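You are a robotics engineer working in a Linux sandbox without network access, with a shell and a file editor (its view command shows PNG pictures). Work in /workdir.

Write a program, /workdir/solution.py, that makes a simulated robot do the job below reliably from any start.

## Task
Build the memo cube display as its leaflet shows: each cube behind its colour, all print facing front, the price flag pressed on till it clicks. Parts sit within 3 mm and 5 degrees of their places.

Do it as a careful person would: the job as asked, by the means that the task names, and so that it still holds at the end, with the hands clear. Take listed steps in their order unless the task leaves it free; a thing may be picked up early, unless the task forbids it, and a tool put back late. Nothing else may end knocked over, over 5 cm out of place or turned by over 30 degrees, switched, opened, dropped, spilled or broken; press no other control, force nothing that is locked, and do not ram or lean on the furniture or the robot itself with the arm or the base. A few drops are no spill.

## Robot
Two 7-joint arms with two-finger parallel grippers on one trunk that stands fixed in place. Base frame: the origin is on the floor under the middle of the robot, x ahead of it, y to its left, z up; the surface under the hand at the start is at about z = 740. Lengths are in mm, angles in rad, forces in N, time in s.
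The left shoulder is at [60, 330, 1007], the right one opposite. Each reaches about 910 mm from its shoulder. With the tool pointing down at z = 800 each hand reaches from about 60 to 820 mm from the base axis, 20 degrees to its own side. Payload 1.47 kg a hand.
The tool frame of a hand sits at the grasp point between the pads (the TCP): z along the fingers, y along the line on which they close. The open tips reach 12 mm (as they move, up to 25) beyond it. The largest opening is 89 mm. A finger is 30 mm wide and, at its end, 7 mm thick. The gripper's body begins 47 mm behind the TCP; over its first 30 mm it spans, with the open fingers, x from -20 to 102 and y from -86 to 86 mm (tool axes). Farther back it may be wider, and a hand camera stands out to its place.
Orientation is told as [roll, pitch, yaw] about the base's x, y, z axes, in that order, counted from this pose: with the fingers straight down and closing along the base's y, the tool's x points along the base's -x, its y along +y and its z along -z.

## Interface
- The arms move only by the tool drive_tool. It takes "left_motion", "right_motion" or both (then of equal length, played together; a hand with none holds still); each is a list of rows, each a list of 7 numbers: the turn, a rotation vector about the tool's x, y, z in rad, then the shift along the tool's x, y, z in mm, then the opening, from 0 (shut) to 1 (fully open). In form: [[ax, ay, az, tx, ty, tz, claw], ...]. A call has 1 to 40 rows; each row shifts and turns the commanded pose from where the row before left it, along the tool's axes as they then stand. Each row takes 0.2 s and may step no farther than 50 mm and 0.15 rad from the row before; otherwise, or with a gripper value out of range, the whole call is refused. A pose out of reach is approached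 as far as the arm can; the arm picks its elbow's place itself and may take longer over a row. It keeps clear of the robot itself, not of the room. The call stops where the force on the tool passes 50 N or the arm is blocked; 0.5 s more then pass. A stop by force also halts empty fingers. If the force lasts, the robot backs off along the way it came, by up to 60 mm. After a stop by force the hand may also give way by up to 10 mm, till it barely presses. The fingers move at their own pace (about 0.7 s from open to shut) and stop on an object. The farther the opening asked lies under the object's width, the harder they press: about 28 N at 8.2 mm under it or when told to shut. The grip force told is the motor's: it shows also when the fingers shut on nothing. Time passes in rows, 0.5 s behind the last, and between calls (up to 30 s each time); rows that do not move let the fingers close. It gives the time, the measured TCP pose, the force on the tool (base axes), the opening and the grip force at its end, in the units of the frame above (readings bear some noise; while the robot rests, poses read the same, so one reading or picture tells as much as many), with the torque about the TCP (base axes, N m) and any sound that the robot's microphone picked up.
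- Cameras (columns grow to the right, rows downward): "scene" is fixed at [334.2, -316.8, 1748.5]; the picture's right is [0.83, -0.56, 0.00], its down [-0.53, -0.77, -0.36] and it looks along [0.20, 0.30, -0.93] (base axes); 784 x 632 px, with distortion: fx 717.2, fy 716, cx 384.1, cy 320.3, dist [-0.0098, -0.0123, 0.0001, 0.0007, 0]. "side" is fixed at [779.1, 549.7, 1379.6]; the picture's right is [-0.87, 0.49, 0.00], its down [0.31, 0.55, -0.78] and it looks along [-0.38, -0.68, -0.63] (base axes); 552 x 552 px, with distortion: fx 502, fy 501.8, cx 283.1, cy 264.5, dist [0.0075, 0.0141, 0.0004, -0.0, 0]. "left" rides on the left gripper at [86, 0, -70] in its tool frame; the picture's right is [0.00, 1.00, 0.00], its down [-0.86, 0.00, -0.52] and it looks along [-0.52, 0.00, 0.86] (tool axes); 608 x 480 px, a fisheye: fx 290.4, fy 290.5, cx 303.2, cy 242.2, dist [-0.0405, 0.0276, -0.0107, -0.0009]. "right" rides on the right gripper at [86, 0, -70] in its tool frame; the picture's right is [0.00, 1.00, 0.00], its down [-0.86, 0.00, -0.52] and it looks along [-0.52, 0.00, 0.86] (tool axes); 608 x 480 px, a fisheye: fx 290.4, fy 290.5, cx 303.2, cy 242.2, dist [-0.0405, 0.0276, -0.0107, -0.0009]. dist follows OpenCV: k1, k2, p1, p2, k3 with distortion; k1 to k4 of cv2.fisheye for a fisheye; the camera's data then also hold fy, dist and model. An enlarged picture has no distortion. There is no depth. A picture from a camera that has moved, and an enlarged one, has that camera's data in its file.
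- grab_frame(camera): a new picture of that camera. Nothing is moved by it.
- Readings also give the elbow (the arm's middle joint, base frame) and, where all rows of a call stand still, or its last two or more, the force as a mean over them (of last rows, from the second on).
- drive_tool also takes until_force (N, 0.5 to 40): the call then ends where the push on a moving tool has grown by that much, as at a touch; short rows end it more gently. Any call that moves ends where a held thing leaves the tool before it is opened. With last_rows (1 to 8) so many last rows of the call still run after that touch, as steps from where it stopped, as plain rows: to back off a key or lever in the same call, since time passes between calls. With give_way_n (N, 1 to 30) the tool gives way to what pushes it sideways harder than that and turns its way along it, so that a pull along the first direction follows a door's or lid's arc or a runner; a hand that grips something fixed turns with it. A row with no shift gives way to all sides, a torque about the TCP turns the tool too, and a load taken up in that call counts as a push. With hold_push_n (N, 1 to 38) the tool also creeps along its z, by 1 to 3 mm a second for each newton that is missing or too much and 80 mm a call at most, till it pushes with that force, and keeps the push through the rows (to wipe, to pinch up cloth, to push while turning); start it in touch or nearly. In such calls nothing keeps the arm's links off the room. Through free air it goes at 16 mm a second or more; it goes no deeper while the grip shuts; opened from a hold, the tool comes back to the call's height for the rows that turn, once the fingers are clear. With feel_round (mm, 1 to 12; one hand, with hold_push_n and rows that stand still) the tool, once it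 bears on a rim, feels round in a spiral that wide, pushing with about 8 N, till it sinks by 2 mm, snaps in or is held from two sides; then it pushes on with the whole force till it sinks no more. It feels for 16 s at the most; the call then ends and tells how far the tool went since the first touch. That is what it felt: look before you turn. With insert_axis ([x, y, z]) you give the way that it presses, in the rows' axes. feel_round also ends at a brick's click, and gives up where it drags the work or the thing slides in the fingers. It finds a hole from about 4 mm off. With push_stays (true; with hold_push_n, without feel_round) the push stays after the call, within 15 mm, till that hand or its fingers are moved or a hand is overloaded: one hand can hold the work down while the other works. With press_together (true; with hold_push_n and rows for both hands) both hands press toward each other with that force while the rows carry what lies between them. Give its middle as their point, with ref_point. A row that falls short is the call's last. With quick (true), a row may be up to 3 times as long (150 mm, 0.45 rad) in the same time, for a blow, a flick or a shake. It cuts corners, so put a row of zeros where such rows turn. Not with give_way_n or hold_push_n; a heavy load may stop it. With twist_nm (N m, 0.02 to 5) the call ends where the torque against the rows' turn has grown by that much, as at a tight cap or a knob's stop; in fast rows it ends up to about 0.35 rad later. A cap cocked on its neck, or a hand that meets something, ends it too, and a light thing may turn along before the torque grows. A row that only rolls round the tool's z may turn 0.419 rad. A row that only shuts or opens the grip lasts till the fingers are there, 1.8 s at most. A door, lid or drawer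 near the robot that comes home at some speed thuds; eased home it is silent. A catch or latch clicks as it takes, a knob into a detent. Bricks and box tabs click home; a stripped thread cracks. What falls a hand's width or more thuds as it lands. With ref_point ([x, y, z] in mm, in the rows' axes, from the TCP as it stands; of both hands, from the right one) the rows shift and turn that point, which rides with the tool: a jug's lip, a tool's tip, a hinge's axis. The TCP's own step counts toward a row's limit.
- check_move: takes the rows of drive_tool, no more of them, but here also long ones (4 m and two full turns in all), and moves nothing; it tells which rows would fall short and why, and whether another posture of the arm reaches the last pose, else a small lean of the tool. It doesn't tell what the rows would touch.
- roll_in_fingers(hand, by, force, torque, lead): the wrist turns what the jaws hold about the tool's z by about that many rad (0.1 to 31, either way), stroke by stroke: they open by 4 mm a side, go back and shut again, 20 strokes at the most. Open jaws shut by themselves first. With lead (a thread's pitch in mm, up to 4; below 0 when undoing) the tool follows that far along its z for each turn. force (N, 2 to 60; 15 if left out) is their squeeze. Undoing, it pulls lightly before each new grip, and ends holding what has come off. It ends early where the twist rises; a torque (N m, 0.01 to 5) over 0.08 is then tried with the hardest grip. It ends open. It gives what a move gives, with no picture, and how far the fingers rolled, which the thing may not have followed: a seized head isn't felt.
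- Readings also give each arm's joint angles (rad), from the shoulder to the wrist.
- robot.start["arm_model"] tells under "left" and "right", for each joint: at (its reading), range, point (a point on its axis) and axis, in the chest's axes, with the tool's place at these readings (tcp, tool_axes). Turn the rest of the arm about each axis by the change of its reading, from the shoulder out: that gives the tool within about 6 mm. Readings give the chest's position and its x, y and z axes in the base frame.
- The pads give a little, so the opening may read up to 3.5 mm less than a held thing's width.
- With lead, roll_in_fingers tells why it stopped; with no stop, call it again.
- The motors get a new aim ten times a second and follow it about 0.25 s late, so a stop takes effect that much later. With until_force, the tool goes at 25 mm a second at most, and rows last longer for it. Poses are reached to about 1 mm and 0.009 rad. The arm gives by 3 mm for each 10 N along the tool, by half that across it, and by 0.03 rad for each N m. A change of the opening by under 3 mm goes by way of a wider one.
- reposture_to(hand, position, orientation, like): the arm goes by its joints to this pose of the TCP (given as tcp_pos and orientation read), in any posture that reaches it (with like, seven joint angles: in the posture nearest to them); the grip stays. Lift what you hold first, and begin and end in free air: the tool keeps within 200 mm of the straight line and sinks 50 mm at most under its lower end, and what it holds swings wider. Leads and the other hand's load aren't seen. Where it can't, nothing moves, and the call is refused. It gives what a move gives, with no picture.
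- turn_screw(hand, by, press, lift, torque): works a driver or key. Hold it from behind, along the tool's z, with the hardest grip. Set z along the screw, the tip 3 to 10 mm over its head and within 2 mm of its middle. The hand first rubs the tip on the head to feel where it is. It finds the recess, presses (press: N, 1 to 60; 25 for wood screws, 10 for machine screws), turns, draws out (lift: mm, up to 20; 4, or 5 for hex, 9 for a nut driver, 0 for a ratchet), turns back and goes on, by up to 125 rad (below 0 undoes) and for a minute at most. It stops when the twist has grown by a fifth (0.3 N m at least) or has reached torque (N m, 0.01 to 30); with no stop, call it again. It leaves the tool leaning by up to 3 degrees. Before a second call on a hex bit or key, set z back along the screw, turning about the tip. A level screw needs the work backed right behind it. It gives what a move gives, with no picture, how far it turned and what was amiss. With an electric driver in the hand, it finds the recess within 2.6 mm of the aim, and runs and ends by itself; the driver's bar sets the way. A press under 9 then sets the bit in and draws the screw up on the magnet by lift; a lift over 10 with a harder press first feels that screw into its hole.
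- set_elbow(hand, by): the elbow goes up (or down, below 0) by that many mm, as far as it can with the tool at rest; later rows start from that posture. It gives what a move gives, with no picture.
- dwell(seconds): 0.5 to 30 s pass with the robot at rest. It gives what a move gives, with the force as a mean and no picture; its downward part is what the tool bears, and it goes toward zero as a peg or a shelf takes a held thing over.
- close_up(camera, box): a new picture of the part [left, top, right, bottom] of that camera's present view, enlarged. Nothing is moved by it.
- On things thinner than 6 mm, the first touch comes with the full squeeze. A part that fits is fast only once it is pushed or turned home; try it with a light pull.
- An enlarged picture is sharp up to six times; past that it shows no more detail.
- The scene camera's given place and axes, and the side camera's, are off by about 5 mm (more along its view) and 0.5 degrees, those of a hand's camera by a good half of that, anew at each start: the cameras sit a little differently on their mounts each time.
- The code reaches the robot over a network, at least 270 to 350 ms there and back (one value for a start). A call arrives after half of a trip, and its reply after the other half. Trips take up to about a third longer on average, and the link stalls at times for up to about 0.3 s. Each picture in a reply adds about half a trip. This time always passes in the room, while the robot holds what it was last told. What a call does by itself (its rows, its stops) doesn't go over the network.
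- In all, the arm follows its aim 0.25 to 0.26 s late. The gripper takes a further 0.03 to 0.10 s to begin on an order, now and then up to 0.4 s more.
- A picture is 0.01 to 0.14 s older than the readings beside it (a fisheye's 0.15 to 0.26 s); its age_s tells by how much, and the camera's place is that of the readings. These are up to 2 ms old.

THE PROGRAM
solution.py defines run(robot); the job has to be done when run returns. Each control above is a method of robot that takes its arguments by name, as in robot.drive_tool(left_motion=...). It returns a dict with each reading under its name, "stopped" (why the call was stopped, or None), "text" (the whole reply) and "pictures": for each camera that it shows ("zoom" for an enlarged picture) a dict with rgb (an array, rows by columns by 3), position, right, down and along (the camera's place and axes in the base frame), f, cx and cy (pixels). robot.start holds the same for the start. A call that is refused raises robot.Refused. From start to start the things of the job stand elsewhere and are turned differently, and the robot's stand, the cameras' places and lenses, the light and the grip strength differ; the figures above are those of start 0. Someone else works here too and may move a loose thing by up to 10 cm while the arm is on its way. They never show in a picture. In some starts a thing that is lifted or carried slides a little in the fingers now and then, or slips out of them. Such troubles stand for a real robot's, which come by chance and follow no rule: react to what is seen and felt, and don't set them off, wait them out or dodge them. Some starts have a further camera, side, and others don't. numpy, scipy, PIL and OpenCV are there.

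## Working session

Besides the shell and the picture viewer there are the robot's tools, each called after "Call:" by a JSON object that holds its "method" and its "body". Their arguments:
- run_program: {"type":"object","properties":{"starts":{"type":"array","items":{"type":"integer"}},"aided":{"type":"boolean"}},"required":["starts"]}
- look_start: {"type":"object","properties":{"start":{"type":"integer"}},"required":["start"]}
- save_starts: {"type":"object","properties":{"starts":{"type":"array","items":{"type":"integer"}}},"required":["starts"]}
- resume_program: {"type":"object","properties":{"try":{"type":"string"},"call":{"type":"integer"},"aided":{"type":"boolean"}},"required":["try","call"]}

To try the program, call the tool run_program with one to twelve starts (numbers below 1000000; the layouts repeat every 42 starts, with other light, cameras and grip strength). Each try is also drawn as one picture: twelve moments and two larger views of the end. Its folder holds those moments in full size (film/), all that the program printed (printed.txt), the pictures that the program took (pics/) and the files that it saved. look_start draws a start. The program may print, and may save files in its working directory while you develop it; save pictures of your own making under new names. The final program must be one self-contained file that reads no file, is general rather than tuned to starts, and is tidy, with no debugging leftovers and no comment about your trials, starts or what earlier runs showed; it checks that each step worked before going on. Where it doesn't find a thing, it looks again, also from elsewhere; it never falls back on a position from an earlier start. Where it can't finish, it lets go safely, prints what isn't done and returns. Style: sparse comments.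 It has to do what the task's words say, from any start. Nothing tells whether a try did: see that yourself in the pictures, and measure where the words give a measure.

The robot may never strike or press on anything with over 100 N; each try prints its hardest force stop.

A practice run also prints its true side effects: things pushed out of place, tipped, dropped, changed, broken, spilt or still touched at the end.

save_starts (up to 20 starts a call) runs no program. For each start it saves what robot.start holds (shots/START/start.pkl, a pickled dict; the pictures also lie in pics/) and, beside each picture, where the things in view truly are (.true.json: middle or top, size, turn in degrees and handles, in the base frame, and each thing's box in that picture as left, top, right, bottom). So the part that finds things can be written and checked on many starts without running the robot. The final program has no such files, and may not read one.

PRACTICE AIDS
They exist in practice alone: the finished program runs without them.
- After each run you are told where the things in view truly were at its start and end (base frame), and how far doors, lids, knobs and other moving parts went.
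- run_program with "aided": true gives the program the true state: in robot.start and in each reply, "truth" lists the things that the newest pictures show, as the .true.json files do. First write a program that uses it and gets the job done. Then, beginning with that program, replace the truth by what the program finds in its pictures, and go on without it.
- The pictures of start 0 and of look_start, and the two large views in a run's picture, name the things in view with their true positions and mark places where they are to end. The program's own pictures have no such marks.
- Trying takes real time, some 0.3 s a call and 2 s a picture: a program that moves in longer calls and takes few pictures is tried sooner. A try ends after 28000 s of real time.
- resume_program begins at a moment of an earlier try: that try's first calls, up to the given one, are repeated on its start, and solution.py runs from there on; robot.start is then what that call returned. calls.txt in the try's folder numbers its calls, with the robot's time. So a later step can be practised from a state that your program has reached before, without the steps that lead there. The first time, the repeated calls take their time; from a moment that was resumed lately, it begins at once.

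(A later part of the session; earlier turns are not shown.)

```bash
cd /workdir && cat src/40_rig.py src/50_ways.py
```

```text
# ---------------------------------------------------------------- the robot

DOWN = np.diag([-1.0, 1.0, -1.0, 1.0])
OPEN, HIGH, CAMERA_AT = 89.0, 945.0, (86.2, 0.0, -70.0)


class Trouble(Exception):
    """A step did not work."""


class Hopeless(Trouble):
    """Another try would not help."""


class Astray(Trouble):
    """A part has ended up somewhere near a spot."""

    def __init__(self, text, spot):
        super().__init__(text)
        self.spot = spot


def tool_at(at, yaw=0.0, lean=0.0):
    """The tool pointing down, its camera looking toward `yaw` and raised by `lean`."""
    return shift(*at) @ turn(z=yaw) @ turn(y=-lean) @ DOWN


def heading(tool):
    return np.arctan2(-tool[0, 1], tool[1, 1])


def raised(T, by):
    return shift(z=by) @ T


def at_least(T, height):
    return raised(T, max(0.0, height - T[2, 3]))


class Rig:
    """The robot's readings, cameras and arms."""

    def __init__(self, robot):
        self.robot, self.readings, self.snaps = robot, dict(robot.start), 0
        self.cameras = {name: Camera(name, picture) for name, picture in robot.start['pictures'].items()}
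        self.arms = {side: Arm(self, side) for side in ('left', 'right')}

    def call(self, name, **arguments):
        try:
            reply = getattr(self.robot, name)(**arguments)
        except self.robot.Refused as refusal:
            raise Trouble(f'{name} was refused: {refusal}')
        self.readings.update(reply)
        self.snaps += any(line.startswith('heard') and 'snap' in line for line in reply['text'].splitlines())
        dbg('  sound', sound(self)) if sound(self) else None
        return reply

    def view(self, picture, camera):
        view = View(picture, self.cameras[camera])
        if camera in self.arms:
            view.stated[:3, 3] += self.arms[camera].camera_bias
        for arm in self.arms.values():
            own = arm.side == camera
            shape = (fingers_shape if own else hand_shape)(round(arm.width))
            view.blockers.append((shape, arm.pose, 1.0 if own else 3.0))
        return view

    def preview(self, camera, tool=None):
        """A view with no picture: what the camera has in sight, a hand's from that pose of its tool."""
        view = View(self.cameras[camera].lens, self.cameras[camera])
        if camera in self.arms:
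            arm = self.arms[camera]
            tool = arm.pose if tool is None else tool
            view.stated, view.blockers = tool @ arm.camera, [(fingers_shape(round(arm.opening)), tool, 4.0)]
        return view

    def look(self, camera):
        return self.view(self.call('grab_frame', camera=camera)['pictures'][camera], camera)

    def zoom(self, camera, points, margin=12.0):
        """An enlarged picture that holds these points, as far as the camera shows them."""
        blank = self.preview(camera)
        size, reach = np.array([blank.width, blank.height]), 0.78 * blank.focal[0] if camera in self.arms else np.inf
        pixels = np.clip(np.clip(blank.project(points), size / 2 - reach, size / 2 + reach), 0, size)
        half = np.ptp(pixels, axis=0) / 2 + margin * blank.scale(np.mean(points, axis=0))
        half = np.minimum(np.maximum(half, max(half.max() * 0.6, size[0] / 12)), size / 2)
        middle = np.clip((pixels.min(0) + pixels.max(0)) / 2, half, size - half)
        part = [int(v) for v in (*(middle - half), *(middle + half))]
        return self.view(self.call('close_up', camera=camera, box=part)['pictures']['zoom'], camera)


class Arm:
    """One arm; the biases make its readings, its camera's and those of the other arm agree."""

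    def __init__(self, rig, side):
        self.rig, self.side, self.bias, self.camera_bias = rig, side, np.zeros(3), np.zeros(3)
        self.sign = 1 if side == 'left' else -1
        self.shoulder = np.array(rig.readings['chest position']) + rig.readings['arm_model'][side]['point'][0]
        self.camera = inv(self.pose) @ View(rig.cameras[side].lens, None).stated
        self.camera[:3, 3] = CAMERA_AT
        self.aim, self.opening, self.load, self.held, self.span = self.pose, OPEN, None, None, 0.0
        self.home = tool_at((300, self.sign * 520, 1080), self.sign * 1.2)

    def reading(self, name):
        return np.array(self.rig.readings[f'{self.side}_{name}'], float)

    @property
    def pose(self):
        T = shift(*self.reading('tcp_pos') + self.bias)
        T[:3, :3] = Rotation.from_euler('xyz', self.reading('orientation')).as_matrix()
        return T @ DOWN

    @property
    def width(self):
        return float(np.clip(self.reading('width'), 0, OPEN))

    @property
    def carried(self):
        return self.pose @ self.held

    def rebias(self, by):
        self.bias, self.camera_bias, self.aim = self.bias + by, self.camera_bias + by, shift(*by) @ self.aim

    def wrist(self, tool):
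        return apply(tool, (0, 0, -247)) - self.shoulder

    def spare_reach(self, tool):
        wrist = self.wrist(tool)
        return 645 - np.hypot(norm(wrist[:2]) - 76 * max(-tool[2, 2], 0), wrist[2])

    def within_reach(self, tool):
        """The pose, drawn toward the shoulder as far as it has to be."""
        while self.spare_reach(tool) < 12:
            tool = shift(*unit(self.wrist(tool)[:2]) * -4) @ tool
        return tool

    def last_joint(self, tool):
        """Where the last joint would stand with the tool there, and the tool's turn on the way."""
        now = self.reading('joint angles')[6]
        forearm = self.wrist(self.aim) + self.shoulder - self.reading('elbow')
        bearings = [np.arctan2(v[1], v[0]) for v in (forearm, self.wrist(tool))]
        swing = wrap(bearings[1] - bearings[0])
        joint = wrap(now + self.sign * (heading(tool) - heading(self.aim) - swing) + 0.1) - 0.1
        return joint, self.sign * (joint - now) + swing

    def strain(self, tool):
        return 12 * max(0, abs(self.last_joint(tool)[0]) - 2.75) + max(0, 25 - self.spare_reach(tool)) / 5

    def drive(self, poses, **options):
        """One call through these poses, a row each; tells why it was stopped, if it was."""
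        rows, start, last = [], self.aim, self.aim
        for T in poses:
            step, last = inv(last) @ T, T
            rows.append([float(v) for v in (*rotvec(step), *step[:3, 3], np.clip(self.opening / OPEN, 0, 1))])
        stopped = self.rig.call('drive_tool', **{f'{self.side}_motion': rows}, **options)['stopped']
        if stopped and 'until_force' in options:
            way = (last - self.aim)[:3, 3]
            last = between(self.aim, last, way @ (self.pose - self.aim)[:3, 3] / (way @ way))
        elif stopped or 'hold_push_n' in options:
            last = self.pose
        distance, angle = apart(last, self.pose)
        self.aim = self.pose if distance > 5 + 0.8 * norm(self.reading('ft_force')) or angle > 0.05 else last
        self.check_hold(start)
        return stopped

    def check_hold(self, start):
        if self.load and self.width < self.span - 2 - self.span / 15:
            name, self.load, back = self.load.name, None, (start - self.pose)[:3, 3]
            dbg('LOST', name, self.pose[:3, 3].round(), self.width, tail(self.rig))
            raise Astray(f'the {name} slipped out of the fingers', self.pose[:3, 3] + unit(back) * min(norm(back), 60))

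    @staticmethod
    def path(start, goal, step, spin=None):
        """Even steps from start to goal; spin is the turn about the vertical on the way."""
        if spin is None:
            spin = wrap(heading(goal) - heading(start))
        rest = rotvec(inv(turn(z=spin) @ start) @ goal)
        way = goal[:3, 3] - start[:3, 3]
        count = max(1, int(np.ceil(max(norm(way) / step, (abs(spin) + norm(rest)) / 0.14))))
        poses = [turn(z=spin * t) @ start @ turn(*(rest * t)) for t in np.arange(1, count + 1) / count]
        for i, T in enumerate(poses):
            T[:3, 3] = start[:3, 3] + way * (i + 1) / count
        return poses

    def follow(self, poses, **options):
        """Drives through the poses; tells whether the tool got to the last."""
        for i in range(0, len(poses), 40):
            if self.drive(poses[i:i + 40], **options):
                return False
        distance, angle = apart(poses[-1], self.pose)
        return distance < 10 and angle < 0.05

    def line(self, goal, step=30.0, **options):
        return self.follow(self.path(self.aim, goal, step), **options)

    def through(self, stops):
        """Goes through these poses, which may point any way."""
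        legs = [self.path(start, goal, 30.0, 0.0) for start, goal in zip([self.aim, *stops], stops)]
        if not self.follow(sum(legs, []) + stops[-1:]):
            raise Trouble(f'the {self.side} hand could not turn')
        dbg('through', self.side, self.reading('joint angles'), self.reading('elbow'))

    def feel(self, goal, step, leeway=3.0):
        """Goes to the goal so slowly that a touch can stop it; tells whether one did, within the leeway."""
        touched = not self.line(goal, step, until_force=4)
        if touched and apart(goal, self.pose)[0] > leeway:
            raise Trouble(f'the {self.side} hand met something')
        return touched

    def travel(self, goal, height=HIGH):
        """Goes up to that height, over to the goal and down; wide turns are made away from the table's back."""
        for attempt in range(4):
            if self.aim[2, 3] > HIGH - 80:
                self.raise_elbow()
            joint, spin = self.last_joint(goal)
            if attempt == 2 and abs(joint) > 2.6:
                spin -= self.sign * np.sign(joint) * 2 * PI
            stops = [at_least(T, height) for T in (self.aim, self.aim, goal, goal)]
            if abs(spin) > 0.6:
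                stops[1:3] = [shift(x=min(0, 540 - T[0, 3])) @ T for T in stops[1:3]]
            poses, last = [], self.aim
            for i, T in enumerate([*map(self.within_reach, stops), goal]):
                if max(apart(last, T)) > 0.01 or i == 2:
                    poses += self.path(last, T, 45.0, spin if i == 2 else None)
                    last = T
            if self.follow(poses + [goal]):
                dbg('  at', self.side[0], goal[:3, 3].round(), round(joint, 2), self.reading('joint angles'), quiet=True)
                return
            dbg('travel short', self.side, goal[:3, 3].round(), apart(goal, self.pose), round(joint, 2), self.reading('joint angles'), self.rig.readings['stopped'])
            if self.rig.readings['stopped']:
                break
            self.unwind()
        raise Trouble(f'the {self.side} hand did not get to {goal[:3, 3].round()}')

    def park(self):
        if apart(self.pose, self.home)[0] > 20:
            self.travel(self.home, HIGH + 40)
            self.unwind()

    def unwind(self):
        """Swings the shoulder round to its other posture if that is farther from the joints' limits."""
        if np.abs(self.reading('joint angles')[[0, 2]]).sum() > PI + 0.5:
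            self.line(self.within_reach(at_least(self.aim, HIGH + 120)))
            joints = self.reading('joint angles')
            joints[:3] = wrap(joints[0] + PI), -joints[1], wrap(joints[2] + PI)
            with contextlib.suppress(Trouble):
                self.rig.call('reposture_to', hand=self.side, position=self.reading('tcp_pos').tolist(),
                              orientation=self.reading('orientation').tolist(), like=joints.tolist())
                self.aim = self.pose
                dbg('  unwound', self.side, self.reading('joint angles'), quiet=True)

    def raise_elbow(self):
        """Brings the elbow back over the line from the shoulder to the wrist."""
        aside = unit(np.cross(self.wrist(self.aim), UP)) @ (self.reading('elbow') - self.shoulder)
        if abs(aside) > 70:
            with contextlib.suppress(Trouble):
                self.rig.call('set_elbow', hand=self.side, by=300.0)
                self.aim = self.pose
                dbg('  elbow', round(aside), self.reading('joint angles'), quiet=True)

    def settle(self, goal, points):
        """Moves to the goal so that these points (tool frame) stand over their places."""
        self.follow(self.path(self.aim, goal, 15.0) + [goal])
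        for gain in (0.8, 0.5, 0.3):
            want, now = apply(goal, points).mean(0), apply(self.pose, points).mean(0)
            twist = rotvec(goal @ inv(self.pose))
            dbg('  settle', (want - now).round(2), (twist * 1000).round(1), quiet=True)
            if norm(want - now) < 0.8 and norm(twist) < 0.009 or norm(self.reading('ft_force')) > 8:
                break
            self.line(pose(now + gain * (want - now), gain * twist) @ shift(*-now) @ self.aim)

    def grip(self, opening):
        self.opening = opening
        self.drive([self.aim])

    def watching(self, point, yaw, slope, distance):
        """The tool pose whose camera looks at the point, toward `yaw` and down by `slope`."""
        tool = tool_at((0, 0, 0), yaw, np.arctan2(self.camera[2, 2], -self.camera[0, 2]) - slope)
        tool[:3, 3] = point - apply(tool @ self.camera, (0, 0, distance))
        return tool


# ---------------------------------------------------------------- ways to hold and to fit the parts

PARTS = (*CUBES.values(), HEADER, FLAG, FENCE, DIVIDER)
SEATS = {FENCE: shift(0, FENCE_Y, FLOOR), HEADER: shift(0, HEADER_Y, FLOOR),
         FLAG: shift(TAB_X, HEADER_Y, FLOOR + HEADER_TOP)}
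STANDING = (10, 10, 1, 0.5, 0.5, 10)
LEANING = (10, 10, 1, 4, 0.5, 10)
SWEEP = list(grid((420, 660), (-400, -170, 60, 290), [TABLE]).reshape(-1, 3))
# Where the watching hand's camera may stand: the slope of its sight, its distance and the tool's lean.
POSTS = ((0.45, 620, 0.5), (0.45, 620, 0.15), (0.55, 480, 0.45), (0.55, 480, 0.0), (0.65, 400, 0.35), (0.65, 400, 0.0))

# A part goes in through gates, its leading end first. A gate gives how far the part keeps off the wall at that end,
# the heights of both ends over the seat (before it, after it, and under which it is passed), the force that ends
# a try, and two ways to try beside.
Gate = collections.namedtuple('Gate', 'inward before after passed force ways')
ALONG, ACROSS, LEAD, TRAIL = np.array([(1, 0, 0), (0, 1, 1), (0, 1, 0.1), (0, 0, 1)])
GATES = {DIVIDER: [Gate(1.5, (29, 29), (21, 21), (24.5, 24.5), 3, (ACROSS, ALONG)),
                   Gate(0, (21, 21), (5, 5), (7.5, 7.5), 5, (ALONG, ACROSS)),
                   Gate(-0.3, (5, 5), (-4, -4), (2.2, 2.2), 4, (-ALONG, TRAIL))],
         FENCE: [Gate(0, (26, 36), (19, 29), (22, 34), 2, (LEAD, ALONG)),
                 Gate(0, (17, 27), (14, 18), (22, 22), 5, (TRAIL, ALONG))],
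         HEADER: [Gate(2, (26, 32), (19, 25), (22, 29), 2.5, (ACROSS, ALONG)),
                  Gate(0, (19, 26), (12, 19), (17, 22), 2.5, (TRAIL, ALONG)),
                  Gate(0, (16, 16), (-6, -6), (2.2, 2.2), 8, (ACROSS, ALONG))],
         FLAG: [Gate(0, (13, 13), (2, 2), (6.5, 6.5), 3, (ACROSS, ALONG))],
         **{cube: [Gate(0, (32, 32), (26, 26), (28, 28), 4, (ALONG, TRAIL)),
                   Gate(0, (26, 26), (18, 18), (21, 21), 4, (ACROSS, ALONG)),
                   Gate(0, (18, 18), (-7, -7), (2.2, 2.2), 8, (ALONG, ACROSS))] for cube in CUBES.values()}}
WIDE = 2.3  # a part that ends farther than this from its line has gone beside the gate
PECKS = [(0, 0), (0.8, 0), (-0.8, 0), (0, 0.8), (0, -0.8), (1.6, 0), (-1.6, 0), (0.8, 1), (-0.8, -1), (-0.8, 1), (0.8, -1)]


def is_cube(shape):
    return shape in CUBES.values()


def rest_of(shape):
    return shift(z=TABLE + 6 * (shape in HOLDERS))


def stands(shape, T):
    return T[2, 2] > 0.99 and abs(T[2, 3] - rest_of(shape)[2, 3]) < 4


def holder(shape, T):
    return [(HOLDERS[shape], level(T))] if shape in HOLDERS and stands(shape, T) else []


def resting(shape, T, spot):
    """The pose in which a part lies on the table at the spot, with the side up that is uppermost in T."""
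    top = max([*T[:3, :3].T, *-T[:3, :3].T], key=lambda axis: axis[2])
    T = turn(*unit(np.cross(top, UP)) * np.arccos(min(top[2], 1))) @ T
    return shift(*(spot - apply(T, shape.middle))[:2], TABLE - apply(T, shape.corners)[:, 2].min()) @ T


# A way to hold a part: the tool's pose in its frame, the width between the pads and the side that the hand comes from.
Grip = collections.namedtuple('Grip', 'cost hold width side')


def top_grips(shape):
    def grip(cost, x, z, yaw, lean=0.0):
        return Grip(cost, tool_at((x, 0, z), yaw, lean) @ shift(z=-fingertip(shape.thickness)), shape.thickness, UP)

    if is_cube(shape):
        return [grip(20 * abs(lean) + (z - 28) / 4, 0, z + 12 * abs(lean), yaw, lean)
                for yaw in (0, PI / 2, PI, -PI / 2) for lean in (0, -0.15, 0.15, -0.3, 0.3) for z in (28, 34, 39)]
    if shape is FENCE:
        ends = [grip(5 - 2 * end + 10 * lean + abs(x - 99) / 4, end * x * np.cos(yaw), 13, yaw, -end * lean)
                for yaw in (0, PI) for end in (1, -1) for x in (99, 104, 109) for lean in (0.1, 0.2, 0.3, 0.4, 0.5)]
        return ends + [grip(0, x, 14, yaw) for x in BAYS[1:3] for yaw in (0, PI)]
    depth, aside = {DIVIDER: (14, 12), HEADER: (84, -30), FLAG: (20, 0)}[shape]
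    return [grip(20 * abs(lean) + 10 * bool(x), x, depth + 16 * abs(lean), yaw, lean)
            for x in {0, aside} for yaw in (0, PI) for lean in (0, -0.15, 0.15, -0.3, 0.3, -0.45, 0.45)]


def side_grips(shape):
    """The grips for a part that lies on its side; a plate is taken by its edges."""
    def grip(cost, x, z, width, depth, yaw, roll=0.0):
        hold = tool_at((x, 0, z), yaw, PI / 2) @ turn(z=roll) @ shift(z=depth - fingertip(width))
        return Grip(cost, hold, width, -hold[:3, 2])

    faces, ends = (PI / 2, -PI / 2), (0, PI)
    if is_cube(shape):
        return [grip(-depth / 4, 0, 21, shape.thickness, depth, yaw) for yaw in faces + ends for depth in (0, -10)]
    if shape is FLAG:
        return [grip(0, 0, -1, 32, 6, yaw) for yaw in faces] + [grip(0, 0, -1, 18, 0, yaw) for yaw in ends]
    if shape is HEADER:
        return [grip(0, TAB_X, HEADER_TOP + 17.5, 20, 1.5, yaw) for yaw in faces]
    if shape is FENCE:
        return [grip(abs(x) / 10, x, 12, 24, 1.5, yaw, roll) for x in (*BAYS, -110, 110) for yaw in faces for roll in faces]
    return ([grip(0, 0, 12, 70, 1.5, yaw) for yaw in faces]
            + [grip(5, -24, 16.5, 33, 1.5, yaw, roll) for yaw in faces for roll in faces])


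def by_edges(shape, grip):
    return grip.side is not UP and shape in HOLDERS


def slide(T, views, others, span=60):
    """The fence's pose moved along its length, which its edges tell poorly, till it covers its colours."""
    half = int(FENCE.high[0])
    points = apply(T, grid(range(-half - span, half + span + 1), [0], range(2, 24, 4)).reshape(-1, 3))
    votes = sum((view.shows(FENCE.colours + COLOURS, points) - view.shows(['wood', 'white'], points))
                * view.sees(points, others) for view in views)
    scores = np.convolve(votes.reshape(-1, 6).sum(1), np.ones(2 * half + 1), 'valid')
    steps = np.arange(-span, span + 1)
    return T @ shift(steps[np.argmax(scores - np.abs(steps) / 10)])


def measure(shape, guess, views, others, span=6.0):
    """The pose of a part that stands near the guess, and the share of its edges that were found."""
    fits, spans = [], [(span, span, 0, 0, 0, min(100 * span / shape.radius, 15))]
    if shape in HOLDERS:
        spans += [(max(shape.radius / 4, 14), 2, 0, 8, 0, 0), (0, 4, 0, 5, 0, 4)]
    for yaw in (0, PI) if shape in (DIVIDER, HEADER) else (0,):
        T = pose((*guess[:2, 3], 0), (0, 0, yaw_of(guess) + yaw)) @ rest_of(shape)
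        for play in spans:
            T = search(shape, T, views, play, others + holder(shape, T))
        if shape is FENCE:
            T = slide(fit(shape, T, views, LEANING, others + holder(shape, T))[0], views, others)
        fits.append(fit(shape, T, views, LEANING if shape in HOLDERS else STANDING, others + holder(shape, T)))
    return best_fit(fits)


def measure_held(shape, T, views, others, slack, frame):
    """The pose of a part that may have slid in the fingers, and the share of its edges that were found."""
    fits = [fit(shape, T, views, slack, others, frame)]
    for sunk in (0, 10, 20) if slack[2] > 0.2 else ():
        U = raised(T, -sunk)
        for span in ((12, 0, 12, 0, 14, 0), (3, 0, 3, 0, 3, 0)):
            U = search(shape, U, views[-1:], np.multiply(span, slack > 0.2), others, frame, shape is HEADER)
        U, support = fit(shape, U, views, slack, others, frame)
        fits.append((U, support - 0.06 * bool(sunk)))
    return best_fit(fits)


def measure_fallen(shape, T, views, others):
    """The pose of a part that lies any way near T, and the share of its edges that were found."""
    centre = shape.skin.mean(0)

    def refine(T, reach):
        return fit(shape, T, views, (5, 5, 5, 10, 10, 10), others, T @ shift(*centre), reach)

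    T = refine(T, 4.0)[0]
    if shape is FENCE:
        T = slide(T, views, others)
    if shape is FLAG:
        flips = [refine(T @ about((0, 0, 9), turn(quarters * PI / 2)), 3.0) for quarters in range(4)]
    else:
        flips = [refine(T @ about(centre, turn(*PI * axis)), 3.0) for axis in np.eye(4, 3)]
    dbg('flips', [round(support, 2) for _, support in flips])
    T, support = best_fit(flips)
    if is_cube(shape):
        T = label_side(shape, T, views, others)
    return T if shape in (DIVIDER, HEADER) else facing(shape, T, views, others), support
```

```bash
cd /workdir && cat src/10_geom.py; cat dev/dv.py; cat dev/drop2.py; cat dev/dbg.py
```

```text
"""Builds the memo cube display: dividers, fence, cubes, header board, price flag."""
import collections
import contextlib
import functools
import itertools

import cv2
import numpy as np
from numpy.linalg import inv
from scipy.optimize import least_squares
from scipy.spatial import ConvexHull
from scipy.spatial.transform import Rotation

PI = np.pi
UP = np.array([0.0, 0.0, 1.0])


# ---------------------------------------------------------------- poses

def pose(at=(0, 0, 0), turn=(0, 0, 0)):
    T = np.eye(4)
    T[:3, :3] = Rotation.from_rotvec(turn).as_matrix()
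    T[:3, 3] = at
    return T


def shift(x=0.0, y=0.0, z=0.0):
    return pose((x, y, z))


def turn(x=0.0, y=0.0, z=0.0):
    return pose(turn=(x, y, z))


def apply(T, points):
    return np.asarray(points, float) @ T[:3, :3].T + T[:3, 3]


def rotvec(T):
    return Rotation.from_matrix(T[:3, :3]).as_rotvec()


def yaw_of(T):
    return np.arctan2(T[1, 0], T[0, 0])


def norm(v):
    return np.linalg.norm(v, axis=-1)


def unit(v):
    return v / np.maximum(norm(v), 1e-9)[..., None]


def wrap(angle):
    return (angle + PI) % (2 * PI) - PI


def level(T):
    return pose(T[:3, 3], (0, 0, yaw_of(T)))


def about(point, motion):
    return shift(*point) @ motion @ shift(*-np.asarray(point))


def between(A, B, share):
    D = inv(A) @ B
    return A @ pose(D[:3, 3] * share, rotvec(D) * share)


def grid(*axes):
    return np.stack(np.meshgrid(*axes, indexing='ij'), -1).astype(float)


def best_fit(fits):
    """Of these pairs of a pose and its support, the best."""
    return max(fits, key=lambda found: found[1])


def apart(A, B):
    """Distance and angle between two poses."""
    D = inv(A) @ B
    return norm(D[:3, 3]), norm(rotvec(D))


# ---------------------------------------------------------------- shapes

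def box(x0, x1, y0, y1, z0, z1):
    return np.array(list(itertools.product((x0, x1), (y0, y1), (z0, z1))), float)


def slab(outline, half=1.5):
    """A plate in the x-z plane; a third number gives a corner's own half thickness."""
    return np.array([(p[0], side * (p[2] if len(p) > 2 else half), p[1])
                     for p in outline for side in (-1, 1)], float)


class Shape:
    """A union of convex pieces, with sample points on its edges and faces; the real edges may be off by `play`."""

    def __init__(self, name, pieces, colours=(), step=2.0, play=0.4):
        self.name, self.pieces, self.colours, self.play = name, pieces, colours, play
        self.thickness = np.ptp(pieces[-1][:, 1])
        self.corners = np.vstack(pieces)
        self.low, self.high = self.corners.min(0), self.corners.max(0)
        self.middle, self.radius = (self.low + self.high) / 2, norm(self.high - self.low) / 2
        hulls = [ConvexHull(p) for p in pieces]
        planes = [np.unique(h.equations.round(6), axis=0) for h in hulls]
        self.planes = np.vstack(planes)
        self.first = np.cumsum([0] + [len(p) for p in planes[:-1]])
        edges = np.vstack([self._edge_samples(h, step) for h in hulls])
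        edges = edges[(self.depths(edges[:, :3]) < 0.1).sum(1) == 1]
        self.points, self.tangents, self.normal_a, self.normal_b = np.split(edges, 4, axis=1)
        self.sharp = (self.normal_a * self.normal_b).sum(1) < 0.6
        faces = np.vstack([self._face_samples(h, 2.5 * step) for h in hulls])
        faces = faces[self.depths(faces[:, :3] + 0.2 * faces[:, 3:]).min(1) > 0]
        self.skin, self.skin_normals = faces[:, :3], faces[:, 3:]

    @staticmethod
    def _edge_samples(hull, step):
        rows = []
        for i, corners in enumerate(hull.simplices):
            for k, j in enumerate(hull.neighbors[i]):
                a, b = hull.equations[i, :3], hull.equations[j, :3]
                if j > i and a @ b < 0.999:
                    p, q = hull.points[np.delete(corners, k)]
                    n = max(1, round(norm(q - p) / step))
                    rows += [[*(p + (q - p) * (m + 0.5) / n), *unit(q - p), *a, *b] for m in range(n)]
        return np.array(rows)

    @staticmethod
    def _face_samples(hull, step):
        rows, rng = [], np.random.default_rng(0)
        for corners, plane in zip(hull.points[hull.simplices], hull.equations):
            area = norm(np.cross(corners[1] - corners[0], corners[2] - corners[0])) / 2
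            for weights in rng.dirichlet((1, 1, 1), int(area / step ** 2 + rng.random())):
                rows.append([*(weights @ corners), *plane[:3]])
        return np.array(rows).reshape(-1, 6)

    def depths(self, points):
        """How far each point lies outside each piece (negative inside)."""
        return np.maximum.reduceat(points @ self.planes[:, :3].T + self.planes[:, 3], self.first, axis=1)

    def hides(self, points, eye, grow=-0.05):
        """Which points this shape hides from the eye; both in the shape's frame."""
        normals = self.planes[:, :3].astype(np.float32)
        start = points.astype(np.float32) @ normals.T + np.float32(self.planes[:, 3] - grow)
        change = np.float32(normals @ eye + self.planes[:, 3] - grow) - start
        at = -start / np.where(np.abs(change) < 1e-6, 1e-6, change)
        enter = np.maximum.reduceat(np.where(change < -1e-6, at, 0), self.first, axis=1)
        leave = np.minimum.reduceat(np.where(change < -1e-6, 1, at), self.first, axis=1)
        return (np.maximum(enter, 0) < np.minimum(leave, 1)).any(1)


# Each part's frame: origin under its middle, x to the right and y to the back as seen from its front.
TABLE = 740.0
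PITCH, FLOOR, RIM, SLOT_FLOOR = 55.55, 11.0, 35.0, 8.0
FENCE_Y, BACK_Y, HEADER_Y, SLOT_Y = -37.5, 16.6, 42.45, (-46.8, 24.0)
TAB_X, HEADER_TOP = 65.0, 115.0


def make_base():
    end, wall, front, back, foot = 118.5, 109.85, -52.0, 52.5, 3.0
    pieces = [box(-end, end, front, back, foot, SLOT_FLOOR), box(-wall, wall, front, SLOT_Y[0], SLOT_FLOOR, FLOOR),
              box(-wall, wall, SLOT_Y[1], HEADER_Y - 2, SLOT_FLOOR, RIM),
              box(-wall, wall, HEADER_Y + 2, back, SLOT_FLOOR, RIM)]
    sides = [-wall, -PITCH - 2, -PITCH + 2, -2, 2, PITCH - 2, PITCH + 2, wall]
    for x0, x1 in zip(sides[::2], sides[1::2]):
        pieces += [box(x0, x1, SLOT_Y[0], BACK_Y, SLOT_FLOOR, FLOOR), box(x0, x1, BACK_Y, SLOT_Y[1], SLOT_FLOOR, RIM)]
    for side in (-1, 1):
        pieces += [box(side * wall, side * end, front, FENCE_Y - 2, SLOT_FLOOR, RIM),
                   box(side * wall, side * end, FENCE_Y + 2, back, SLOT_FLOOR, RIM),
                   box(side * 114.2, side * end, FENCE_Y - 2, FENCE_Y + 2, SLOT_FLOOR, RIM),
                   box(side * 100.5, side * wall, HEADER_Y - 2, HEADER_Y + 2, SLOT_FLOOR, RIM)]
    return Shape('base', pieces, ('white', 'grey'), 3.0)


def make_divider():
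    """Its x runs from the back end to the notched front end."""
    return Shape('divider', [
        slab([(-33.7, 0, 0.6), (33.7, 0, 0.6), (35, 2), (35, 15), (-35, 15), (-35, 2)]),
        slab([(-35, 15), (24.5, 15), (24.5, 29), (22.5, 33), (-35, 33)]),
        slab([(28.5, 15), (35, 15), (35, 33), (30.5, 33), (28.5, 29)])], ('dark', 'grey'), 1.5)


def make_fence():
    sides = [-113.5, -PITCH - 2, -PITCH + 2, -2, 2, PITCH - 2, PITCH + 2, 113.5]
    pieces = [box(-113.5, 113.5, -1.5, 1.5, 12, 24)]
    for x0, x1 in zip(sides[::2], sides[1::2]):
        pieces.append(slab([(x0 + 1.6, 0), (x1 - 1.6, 0), (x1, 3), (x1, 12), (x0, 12), (x0, 3)]))
    return Shape('fence', pieces, ('dark', 'grey'))


def make_header():
    tab = slab([(-10, 0), (10, 0), (10, 7), (8.2, 10, 0.6), (-8.2, 10, 0.6), (-10, 7)]) + (TAB_X, 0, HEADER_TOP)
    board = slab([(-98.5, 0, 0.6), (98.5, 0, 0.6), (100, 2), (100, HEADER_TOP), (-100, HEADER_TOP), (-100, 2)])
    return Shape('header', [board, tab], ('teal',), 2.5)


def make_flag():
    angles = np.linspace(-1.16, PI + 1.16, 24)
    return Shape('flag', [box(-16, 16, -9, 9, 0, 18),
                          slab([(24 * np.cos(a), 40 + 24 * np.sin(a)) for a in angles], 1.2)], ('orange',), 1.5)


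BASE, DIVIDER, FENCE, HEADER, FLAG = make_base(), make_divider(), make_fence(), make_header(), make_flag()
COLOURS = ('yellow', 'blue', 'green', 'pink')
CUBES = {c: Shape(c + ' cube', [box(-25.3, 25.3, -25.3, 25.3, 0.2, 49.8)], (c,)) for c in COLOURS}
# The piece of its holder that hides a plate's foot, in the plate's frame.
HOLDERS = {shape: Shape('holder', [box(-half, half, side * 2, side * 19, -6, top) for side in (-1, 1)], step=6.0)
           for shape, half, top in ((DIVIDER, 27.5, 10), (FENCE, 85, 12), (HEADER, 85, 12))}
BAYS = (-83.45, -27.8, 27.8, 83.45)
SIGN = Shape('sign', HEADER.pieces + [piece + (TAB_X, 0, HEADER_TOP) for piece in FLAG.pieces])

# Where a part shows which way it faces: the notch, the patches, the lettering.
MARKS = {DIVIDER: grid(np.arange(21, 32, 0.4), [-1.6, 1.6], range(22, 27)),
         FENCE: grid(range(-108, 109, 2), [-1.6], [15, 17, 19]),
         HEADER: grid(range(-70, 71, 2), [-1.6], range(82, 104, 3)),
         FLAG: grid(np.arange(-15, 15, 0.7), [-1.6], range(34, 47))}
MARKS = {shape: points.reshape(-1, 3) for shape, points in MARKS.items()}


def fingertip(width):
    """How far the tips reach beyond the TCP at this opening."""
    return np.sqrt(55.0 ** 2 - (width / 2 - 8.5) ** 2) - 29.6


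@functools.lru_cache(None)
def hand_shape(width):
    """The gripper in its tool frame; the pads come first, the hand camera last."""
    tip, gap = fingertip(width), width / 2
    swing = gap * 0.8
    knuckle = [(gap + 1, tip - 42), (gap + 14, tip - 36), (gap + 23, tip - 51), (53 + swing, tip - 57 - swing / 3),
               (53 + swing, tip - 66 - swing / 3), (45, -85), (8, -60)]
    pads, links = [], []
    for side in (-1, 1):
        pads.append(box(-16, 16, side * gap, side * (gap + 6), tip - 42, tip))
        links += [box(-8.5, 8.5, side * (gap + 6), side * (gap + 13), tip - 44, tip - 8),
                  np.array([(x, side * y, z) for x in (-12, 12) for y, z in knuckle])]
    body = [np.vstack([box(-20, 22, -53, 53, -47, -47), box(-22, 37, -53, 53, -125, -125)]),
            box(-46, -20, -20, 20, -118, -78), box(-45, 45, -45, 45, -290, -125),
            np.vstack([box(72, 102, -15, 15, -90, -58), box(25, 35, -6, 6, -118, -106)])]
    return Shape('hand', pads + links + body, step=2.5)


@functools.lru_cache(None)
def fingers_shape(width):
    """The gripper as its own camera sees it."""
    return Shape('fingers', hand_shape(width).pieces[:7], step=20.0)
import pickle,sys,json,glob,time
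from sol import *
from truth import truth
np.set_printoptions(precision=2,suppress=True,linewidth=170)
def cams(s):
    d=pickle.load(open(f'/workdir/shots/{s}/start.pkl','rb'))
    return {k:Camera(k,p) for k,p in d['pictures'].items()}
def tp(s,name):
    return [pose((*t['centre'][:2], t['foot_top_z'][0]), (0, 0, np.radians(t['yaw']))) for t in truth(s) if t['name']==name]
def lv(f,cam): return View(pickle.load(open(f,'rb'))['pic'],cam)
def draw(view,things,gain=1.3,sc=1):
    im=np.clip(view.rgb[:,:,::-1]*gain,0,255).astype(np.uint8)
    im=cv2.resize(im,None,fx=sc,fy=sc,interpolation=cv2.INTER_CUBIC if sc>1 else cv2.INTER_AREA)
    for s,T in things:
        o=Outline(view,s,T,[t for t in things if t[1] is not T])
        for p in o.pixels: cv2.circle(im,tuple(np.round(((p+.5)*sc-.5)*8).astype(int)),6,(0,255,0),-1,cv2.LINE_AA,3)
    return im
def tile(ims,cols,out='out/a.png'):
    H=max(i.shape[0] for i in ims);W=max(i.shape[1] for i in ims)
    ims=[np.pad(i,((0,H-i.shape[0]),(0,W-i.shape[1]),(0,0))) for i in ims]
    while len(ims)%cols: ims.append(np.zeros_like(ims[0]))
    cv2.imwrite(out,np.vstack([np.hstack(ims[i:i+cols]) for i in range(0,len(ims),cols)]))
def ld(f,C=None):
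    d=pickle.load(open(f,'rb')); v=View.__new__(View)
    v.__dict__.update({k:d[k] for k in('rgb','stated','focal','centre','model','dist')})
    if C is None:
        v.camera=Camera.__new__(Camera); v.camera.__dict__.update(name=d['camera'],mount=d['mount'],wood=d['wood'])
    else: v.camera=C[d['camera']]
    v.height,v.width=v.rgb.shape[:2]; v._smooth={}
    v.blockers=[((fingers_shape if n=='fingers' else hand_shape)(w),T,g) for n,w,T,g in d['blockers']]
    return v


# ---- development only: lets parts go over the display, to practise picking them up again
CHANCE = globals().get('CHANCE', {'divider': 0.55, 'fence': 0.5, 'cube': 0.2, 'header': 0.35, 'flag': 0.4})
_done = set()
_carry = Job.carry
def _dropping(self, arm, goal):
    kind, key = arm.load.name.split()[-1], len(self.placed)
    rng = np.random.default_rng()
    if key in _done or norm(goal[:2, 3] - self.base[:2, 3]) > 110:
        return _carry(self, arm, goal)
    _done.add(key)
    if rng.random() > CHANCE[kind]:
        return _carry(self, arm, goal)
    follow = arm.follow
    def short(poses, **k):
        del arm.follow
        n = max(1, len(poses) - int(rng.integers(1, 7)))
        first = max(0, n - 30)
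        if first:
            arm.drive(poses[:first])
        rows, last = [], arm.aim
        for i, T in enumerate(poses[first:n + 2], first):
            step, last = inv(last) @ T, T
            rows.append([float(v) for v in (*rotvec(step), *step[:3, 3], (arm.opening if i < n else arm.span + 9) / OPEN)])
        start, name, arm.load = arm.aim, arm.load.name, None
        arm.rig.call('drive_tool', **{f'{arm.side}_motion': rows})
        arm.aim, back = last, (start - arm.pose)[:3, 3]
        arm.grip(arm.span + 12)
        dbg('DROPPED', name, n, len(poses), arm.pose[:3, 3].round())
        raise Astray(f'the {name} was let go', arm.pose[:3, 3] + unit(back) * min(norm(back), 60))
    arm.follow = short
    return _carry(self, arm, goal)
Job.carry = _dropping


# ---- development only
import pickle, time
_n = [0]
_log = []
def dbg(*a, quiet=False):
    line = ' '.join(str(x) for x in a).replace('np.float64', '').replace('np.float32', '')
    if not _log: np.set_printoptions(precision=2, suppress=True, linewidth=200)
    _log.append(line)
    if LIVE:
        with open('log.txt', 'a') as f: f.write(f'[{_calls[0]}] ' + line + '\n')
    elif not quiet: print(line)
LIVE = False
_calls = [0]
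_rig = []
def dump(view, name, shape=None, T=None, known=None, **more):
    if not LIVE: return
    _n[0] += 1
    pickle.dump({'rgb': view.rgb, 'camera': view.camera.name, 'stated': view.stated, 'focal': view.focal, 'centre': view.centre, 'model': view.model,
                 'dist': view.dist, 'mount': view.camera.mount, 'wood': view.camera.wood, 'shape': shape and shape.name, 'T': T, 'known': [(s.name, U) for s, U in known or ()], 'truth': _rig[0].readings.get('truth') if known else None, **more,
                 'blockers': [(s.name, round(2 * abs(s.pieces[0][:, 1]).min()), U, g) for s, U, g in view.blockers]}, open(f'v{_calls[0]:03d}_{_n[0]:03d}_{name}.pkl', 'wb'))
def delta(A, B):
    D = inv(A) @ B
    return f'{D[:3, 3].round(2)} {np.degrees(rotvec(D)).round(2)}'
_NAMES = {'base': 'display base', 'divider': 'divider', 'fence': 'front fence', 'header': 'header board', 'flag': 'price flag'}
def err(rig, shape, T):
    ts = [t for t in rig.readings.get('truth') or () if t['name'] == _NAMES.get(shape.name, 'memo cube')]
    c = apply(T, shape.middle)
    if not ts: return f'at {c.round().tolist()} {np.degrees(yaw_of(T)):.0f}'
    t = min(ts, key=lambda t: norm(np.array(t['centre']) - c))
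    a = np.degrees(wrap(yaw_of(T) - np.radians(t['yaw'] - (90 if shape is DIVIDER else 0))))
    return f"err {(c - t['centre']).round(1).tolist()} {a:.0f} tilt {t['tilt']}"
_call = Rig.call
_spent = {}
def _counted(self, name, **k):
    _calls[0] += 1; _rig[:] = [self]
    t = time.time()
    try:
        return _call(self, name, **k)
    finally:
        n, s = _spent.get(name, (0, 0)); _spent[name] = n + 1, s + time.time() - t
Rig.call = _counted
_run = run
def run(robot):
    global LIVE
    LIVE = True
    try:
        _run(robot)
    finally:
        print('calls', _calls[0], 'cpu', round(time.process_time()), {k: (n, round(t)) for k, (n, t) in _spent.items()})
def tail(rig):
    return ' | '.join(l[:200] for l in rig.readings['text'].split('\n') if not l.startswith(('left', 'right', 'chest', 'time_s', 'truth')))
def sound(rig):
    return ' | '.join(l[:200] for l in rig.readings['text'].split('\n') if l.startswith('heard'))
```

```bash
cd /workdir && ls runs | tail -30; ls runs/035_start194 | head -100 | tr '\n' ' '; cat dev/t28.py; cat dev/t26.py; cat dev/lg; nproc
```

```text
030_start183
030_start184
031_start185
031_start186
031_start187
031_start188
031_start189
031_start190
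031_start191
031_start192
031_start193
031_start194
031_start195
031_start196
032_start193
032_start194
033_start193
034_start193
035_start185
035_start186
035_start187
035_start188
035_start189
035_start190
035_start191
035_start192
035_start193
035_start194
035_start195
035_start196
calls.txt film film.png log.txt pics printed.txt solution.py v016_001_calright.pkl v016_002_calright.pkl v016_003_calright.pkl v016_004_calright.pkl v016_005_calright.pkl v028_006_calleft.pkl v028_007_calleft.pkl v028_008_calleft.pkl v028_009_calleft.pkl v028_010_calleft.pkl v031_011_scene.pkl v032_012_survey.pkl v033_013_survey.pkl v034_014_survey.pkl v035_015_survey.pkl v036_016_survey.pkl v037_017_survey.pkl v038_018_survey.pkl v039_019_survey.pkl v040_020_survey.pkl v041_021_survey.pkl v042_022_survey.pkl v043_023_survey.pkl v050_024_inspect.pkl v050_025_inspect.pkl v053_026_check.pkl v060_027_check.pkl v066_028_base.pkl v067_029_base.pkl v068_030_held.pkl v068_031_held.pkl v082_032_base.pkl v083_033_base.pkl v083_034_after.pkl v083_035_after.pkl v091_036_inspect.pkl v091_037_inspect.pkl v094_038_check.pkl v099_039_check.pkl v105_040_base.pkl v106_041_base.pkl v107_042_held.pkl v107_043_held.pkl v119_044_base.pkl v120_045_base.pkl v120_046_after.pkl v120_047_after.pkl v127_048_inspect.pkl v127_049_inspect.pkl v130_050_check.pkl v135_051_check.pkl v149_052_hunt.pkl v149_053_hunt.pkl v149_054_hunt.pkl v155_055_hunted.pkl v155_056_hunted.pkl v155_057_hunted.pkl v161_058_hunted.pkl v161_059_hunted.pkl v161_060_hunted.pkl v167_061_hunted.pkl v167_062_hunted.pkl v167_063_hunted.pkl v170_064_survey.pkl v171_065_survey.pkl v172_066_survey.pkl v173_067_survey.pkl v176_068_sweep.pkl v178_069_sweep.pkl v182_070_sweep.pkl v183_071_survey.pkl v187_072_sweep.pkl v190_073_sweep.pkl v191_074_survey.pkl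 v192_075_survey.pkl v193_076_survey.pkl v201_077_inspect.pkl v201_078_inspect.pkl v206_079_sweep.pkl v207_080_survey.pkl v208_081_survey.pkl v214_082_inspect.pkl v214_083_inspect.pkl v218_084_sweep.pkl v219_085_survey.pkl v220_086_survey.pkl v221_087_survey.pkl v222_088_survey.pkl v225_089_sweep.pkl v226_090_survey.pkl v227_091_survey.pkl v231_092_sweep.pkl v232_093_survey.pkl # the search for a fallen part, as it stands, on the recorded hunts
from t26 import *
H=[h for h in pickle.load(open('/workdir/out/hunts.pkl','rb')) if eval(sys.argv[1],{'name':h[1],'near':h[2]})]
G=groups('0[23]*'); tot=collections.Counter()
for k,name,near in H:
    fs=G[k]; d=pickle.load(open(fs[0],'rb')); views=[ld(f) for f in fs]; shape=SH[name]
    known=[(SH[n],T) for n,T in d['known']]; ts=target(d)
    found=tumbled(views,shape,d['spot'],known)[:3]
    es=[(round(min(norm(apply(T,shape.middle)-t['centre']) for t in ts)),round(float(s),2)) for s,T in found if s>0.35] or [(999,0)]
    tot['first']+=es[0][0]<7; tot['any']+=min(es)[0]<7
    if es[0][0]>=7: print(f'{k[14:]:20s}{name[:7]:8s}',es,flush=True)
print(len(H),tot)
# index of recorded hunts: where the part truly lay, and whether the guesses held it
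from dv import *
import collections
SH={s.name:s for s in (BASE,DIVIDER,FENCE,HEADER,FLAG,*CUBES.values())}
NM={'divider': 'divider', 'fence': 'front fence', 'header': 'header board', 'flag': 'price flag'}
def groups(pattern):
    G=collections.defaultdict(list)
    for f in sorted(glob.glob(f'/workdir/runs/{pattern}/v*_hunt.pkl')): G[f.rsplit('_',2)[0]].append(f)
    return G
def target(d):
    """true centres of parts of this kind that aren't known"""
    shape=SH[d['shape']]; known=[(SH[n],T) for n,T in d['known']]
    ts=[t for t in d.get('truth') or () if t['name']==NM.get(shape.name,'memo cube')]
    ts=[t for t in ts if all(norm(apply(T,s.middle)-t['centre'])>9 for s,T in known if s is not BASE)]
    ts=[t for t in ts if norm(np.array(t['centre'])[:2]-d['spot'][:2])<230]
    return sorted(ts,key=lambda t:norm(np.array(t['centre'])[:2]-d['spot'][:2]))
if __name__=='__main__':
    out=[]
    for k,fs in groups(sys.argv[1]).items():
        d=pickle.load(open(fs[0],'rb'))
        if 'spot' not in d or not d.get('truth') or not d['known']: continue
        ts=target(d)
        if not ts: continue
        t=ts[0]; rel=apply(inv(d['known'][0][1]),t['centre'])
        near=abs(rel[0])<140 and abs(rel[1])<75
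        e=min(norm(apply(d['T'],SH[d['shape']].middle)-t['centre']) for t in ts)
        out.append((k,d['shape'],near))
        if near or e>12: print(k[14:],d['shape'],rel.round(),t['tilt'],'NEAR' if near else '', 'e',round(e))
    pickle.dump(out,open('/workdir/out/hunts.pkl','wb')); print(len(out),collections.Counter((s.split()[-1],n) for _,s,n in out))
#!/bin/bash
grep -vE "settle|  at |survey|near |neighbour|elbow" /workdir/runs/$1/log.txt | cut -c1-${2:-210}
2
```

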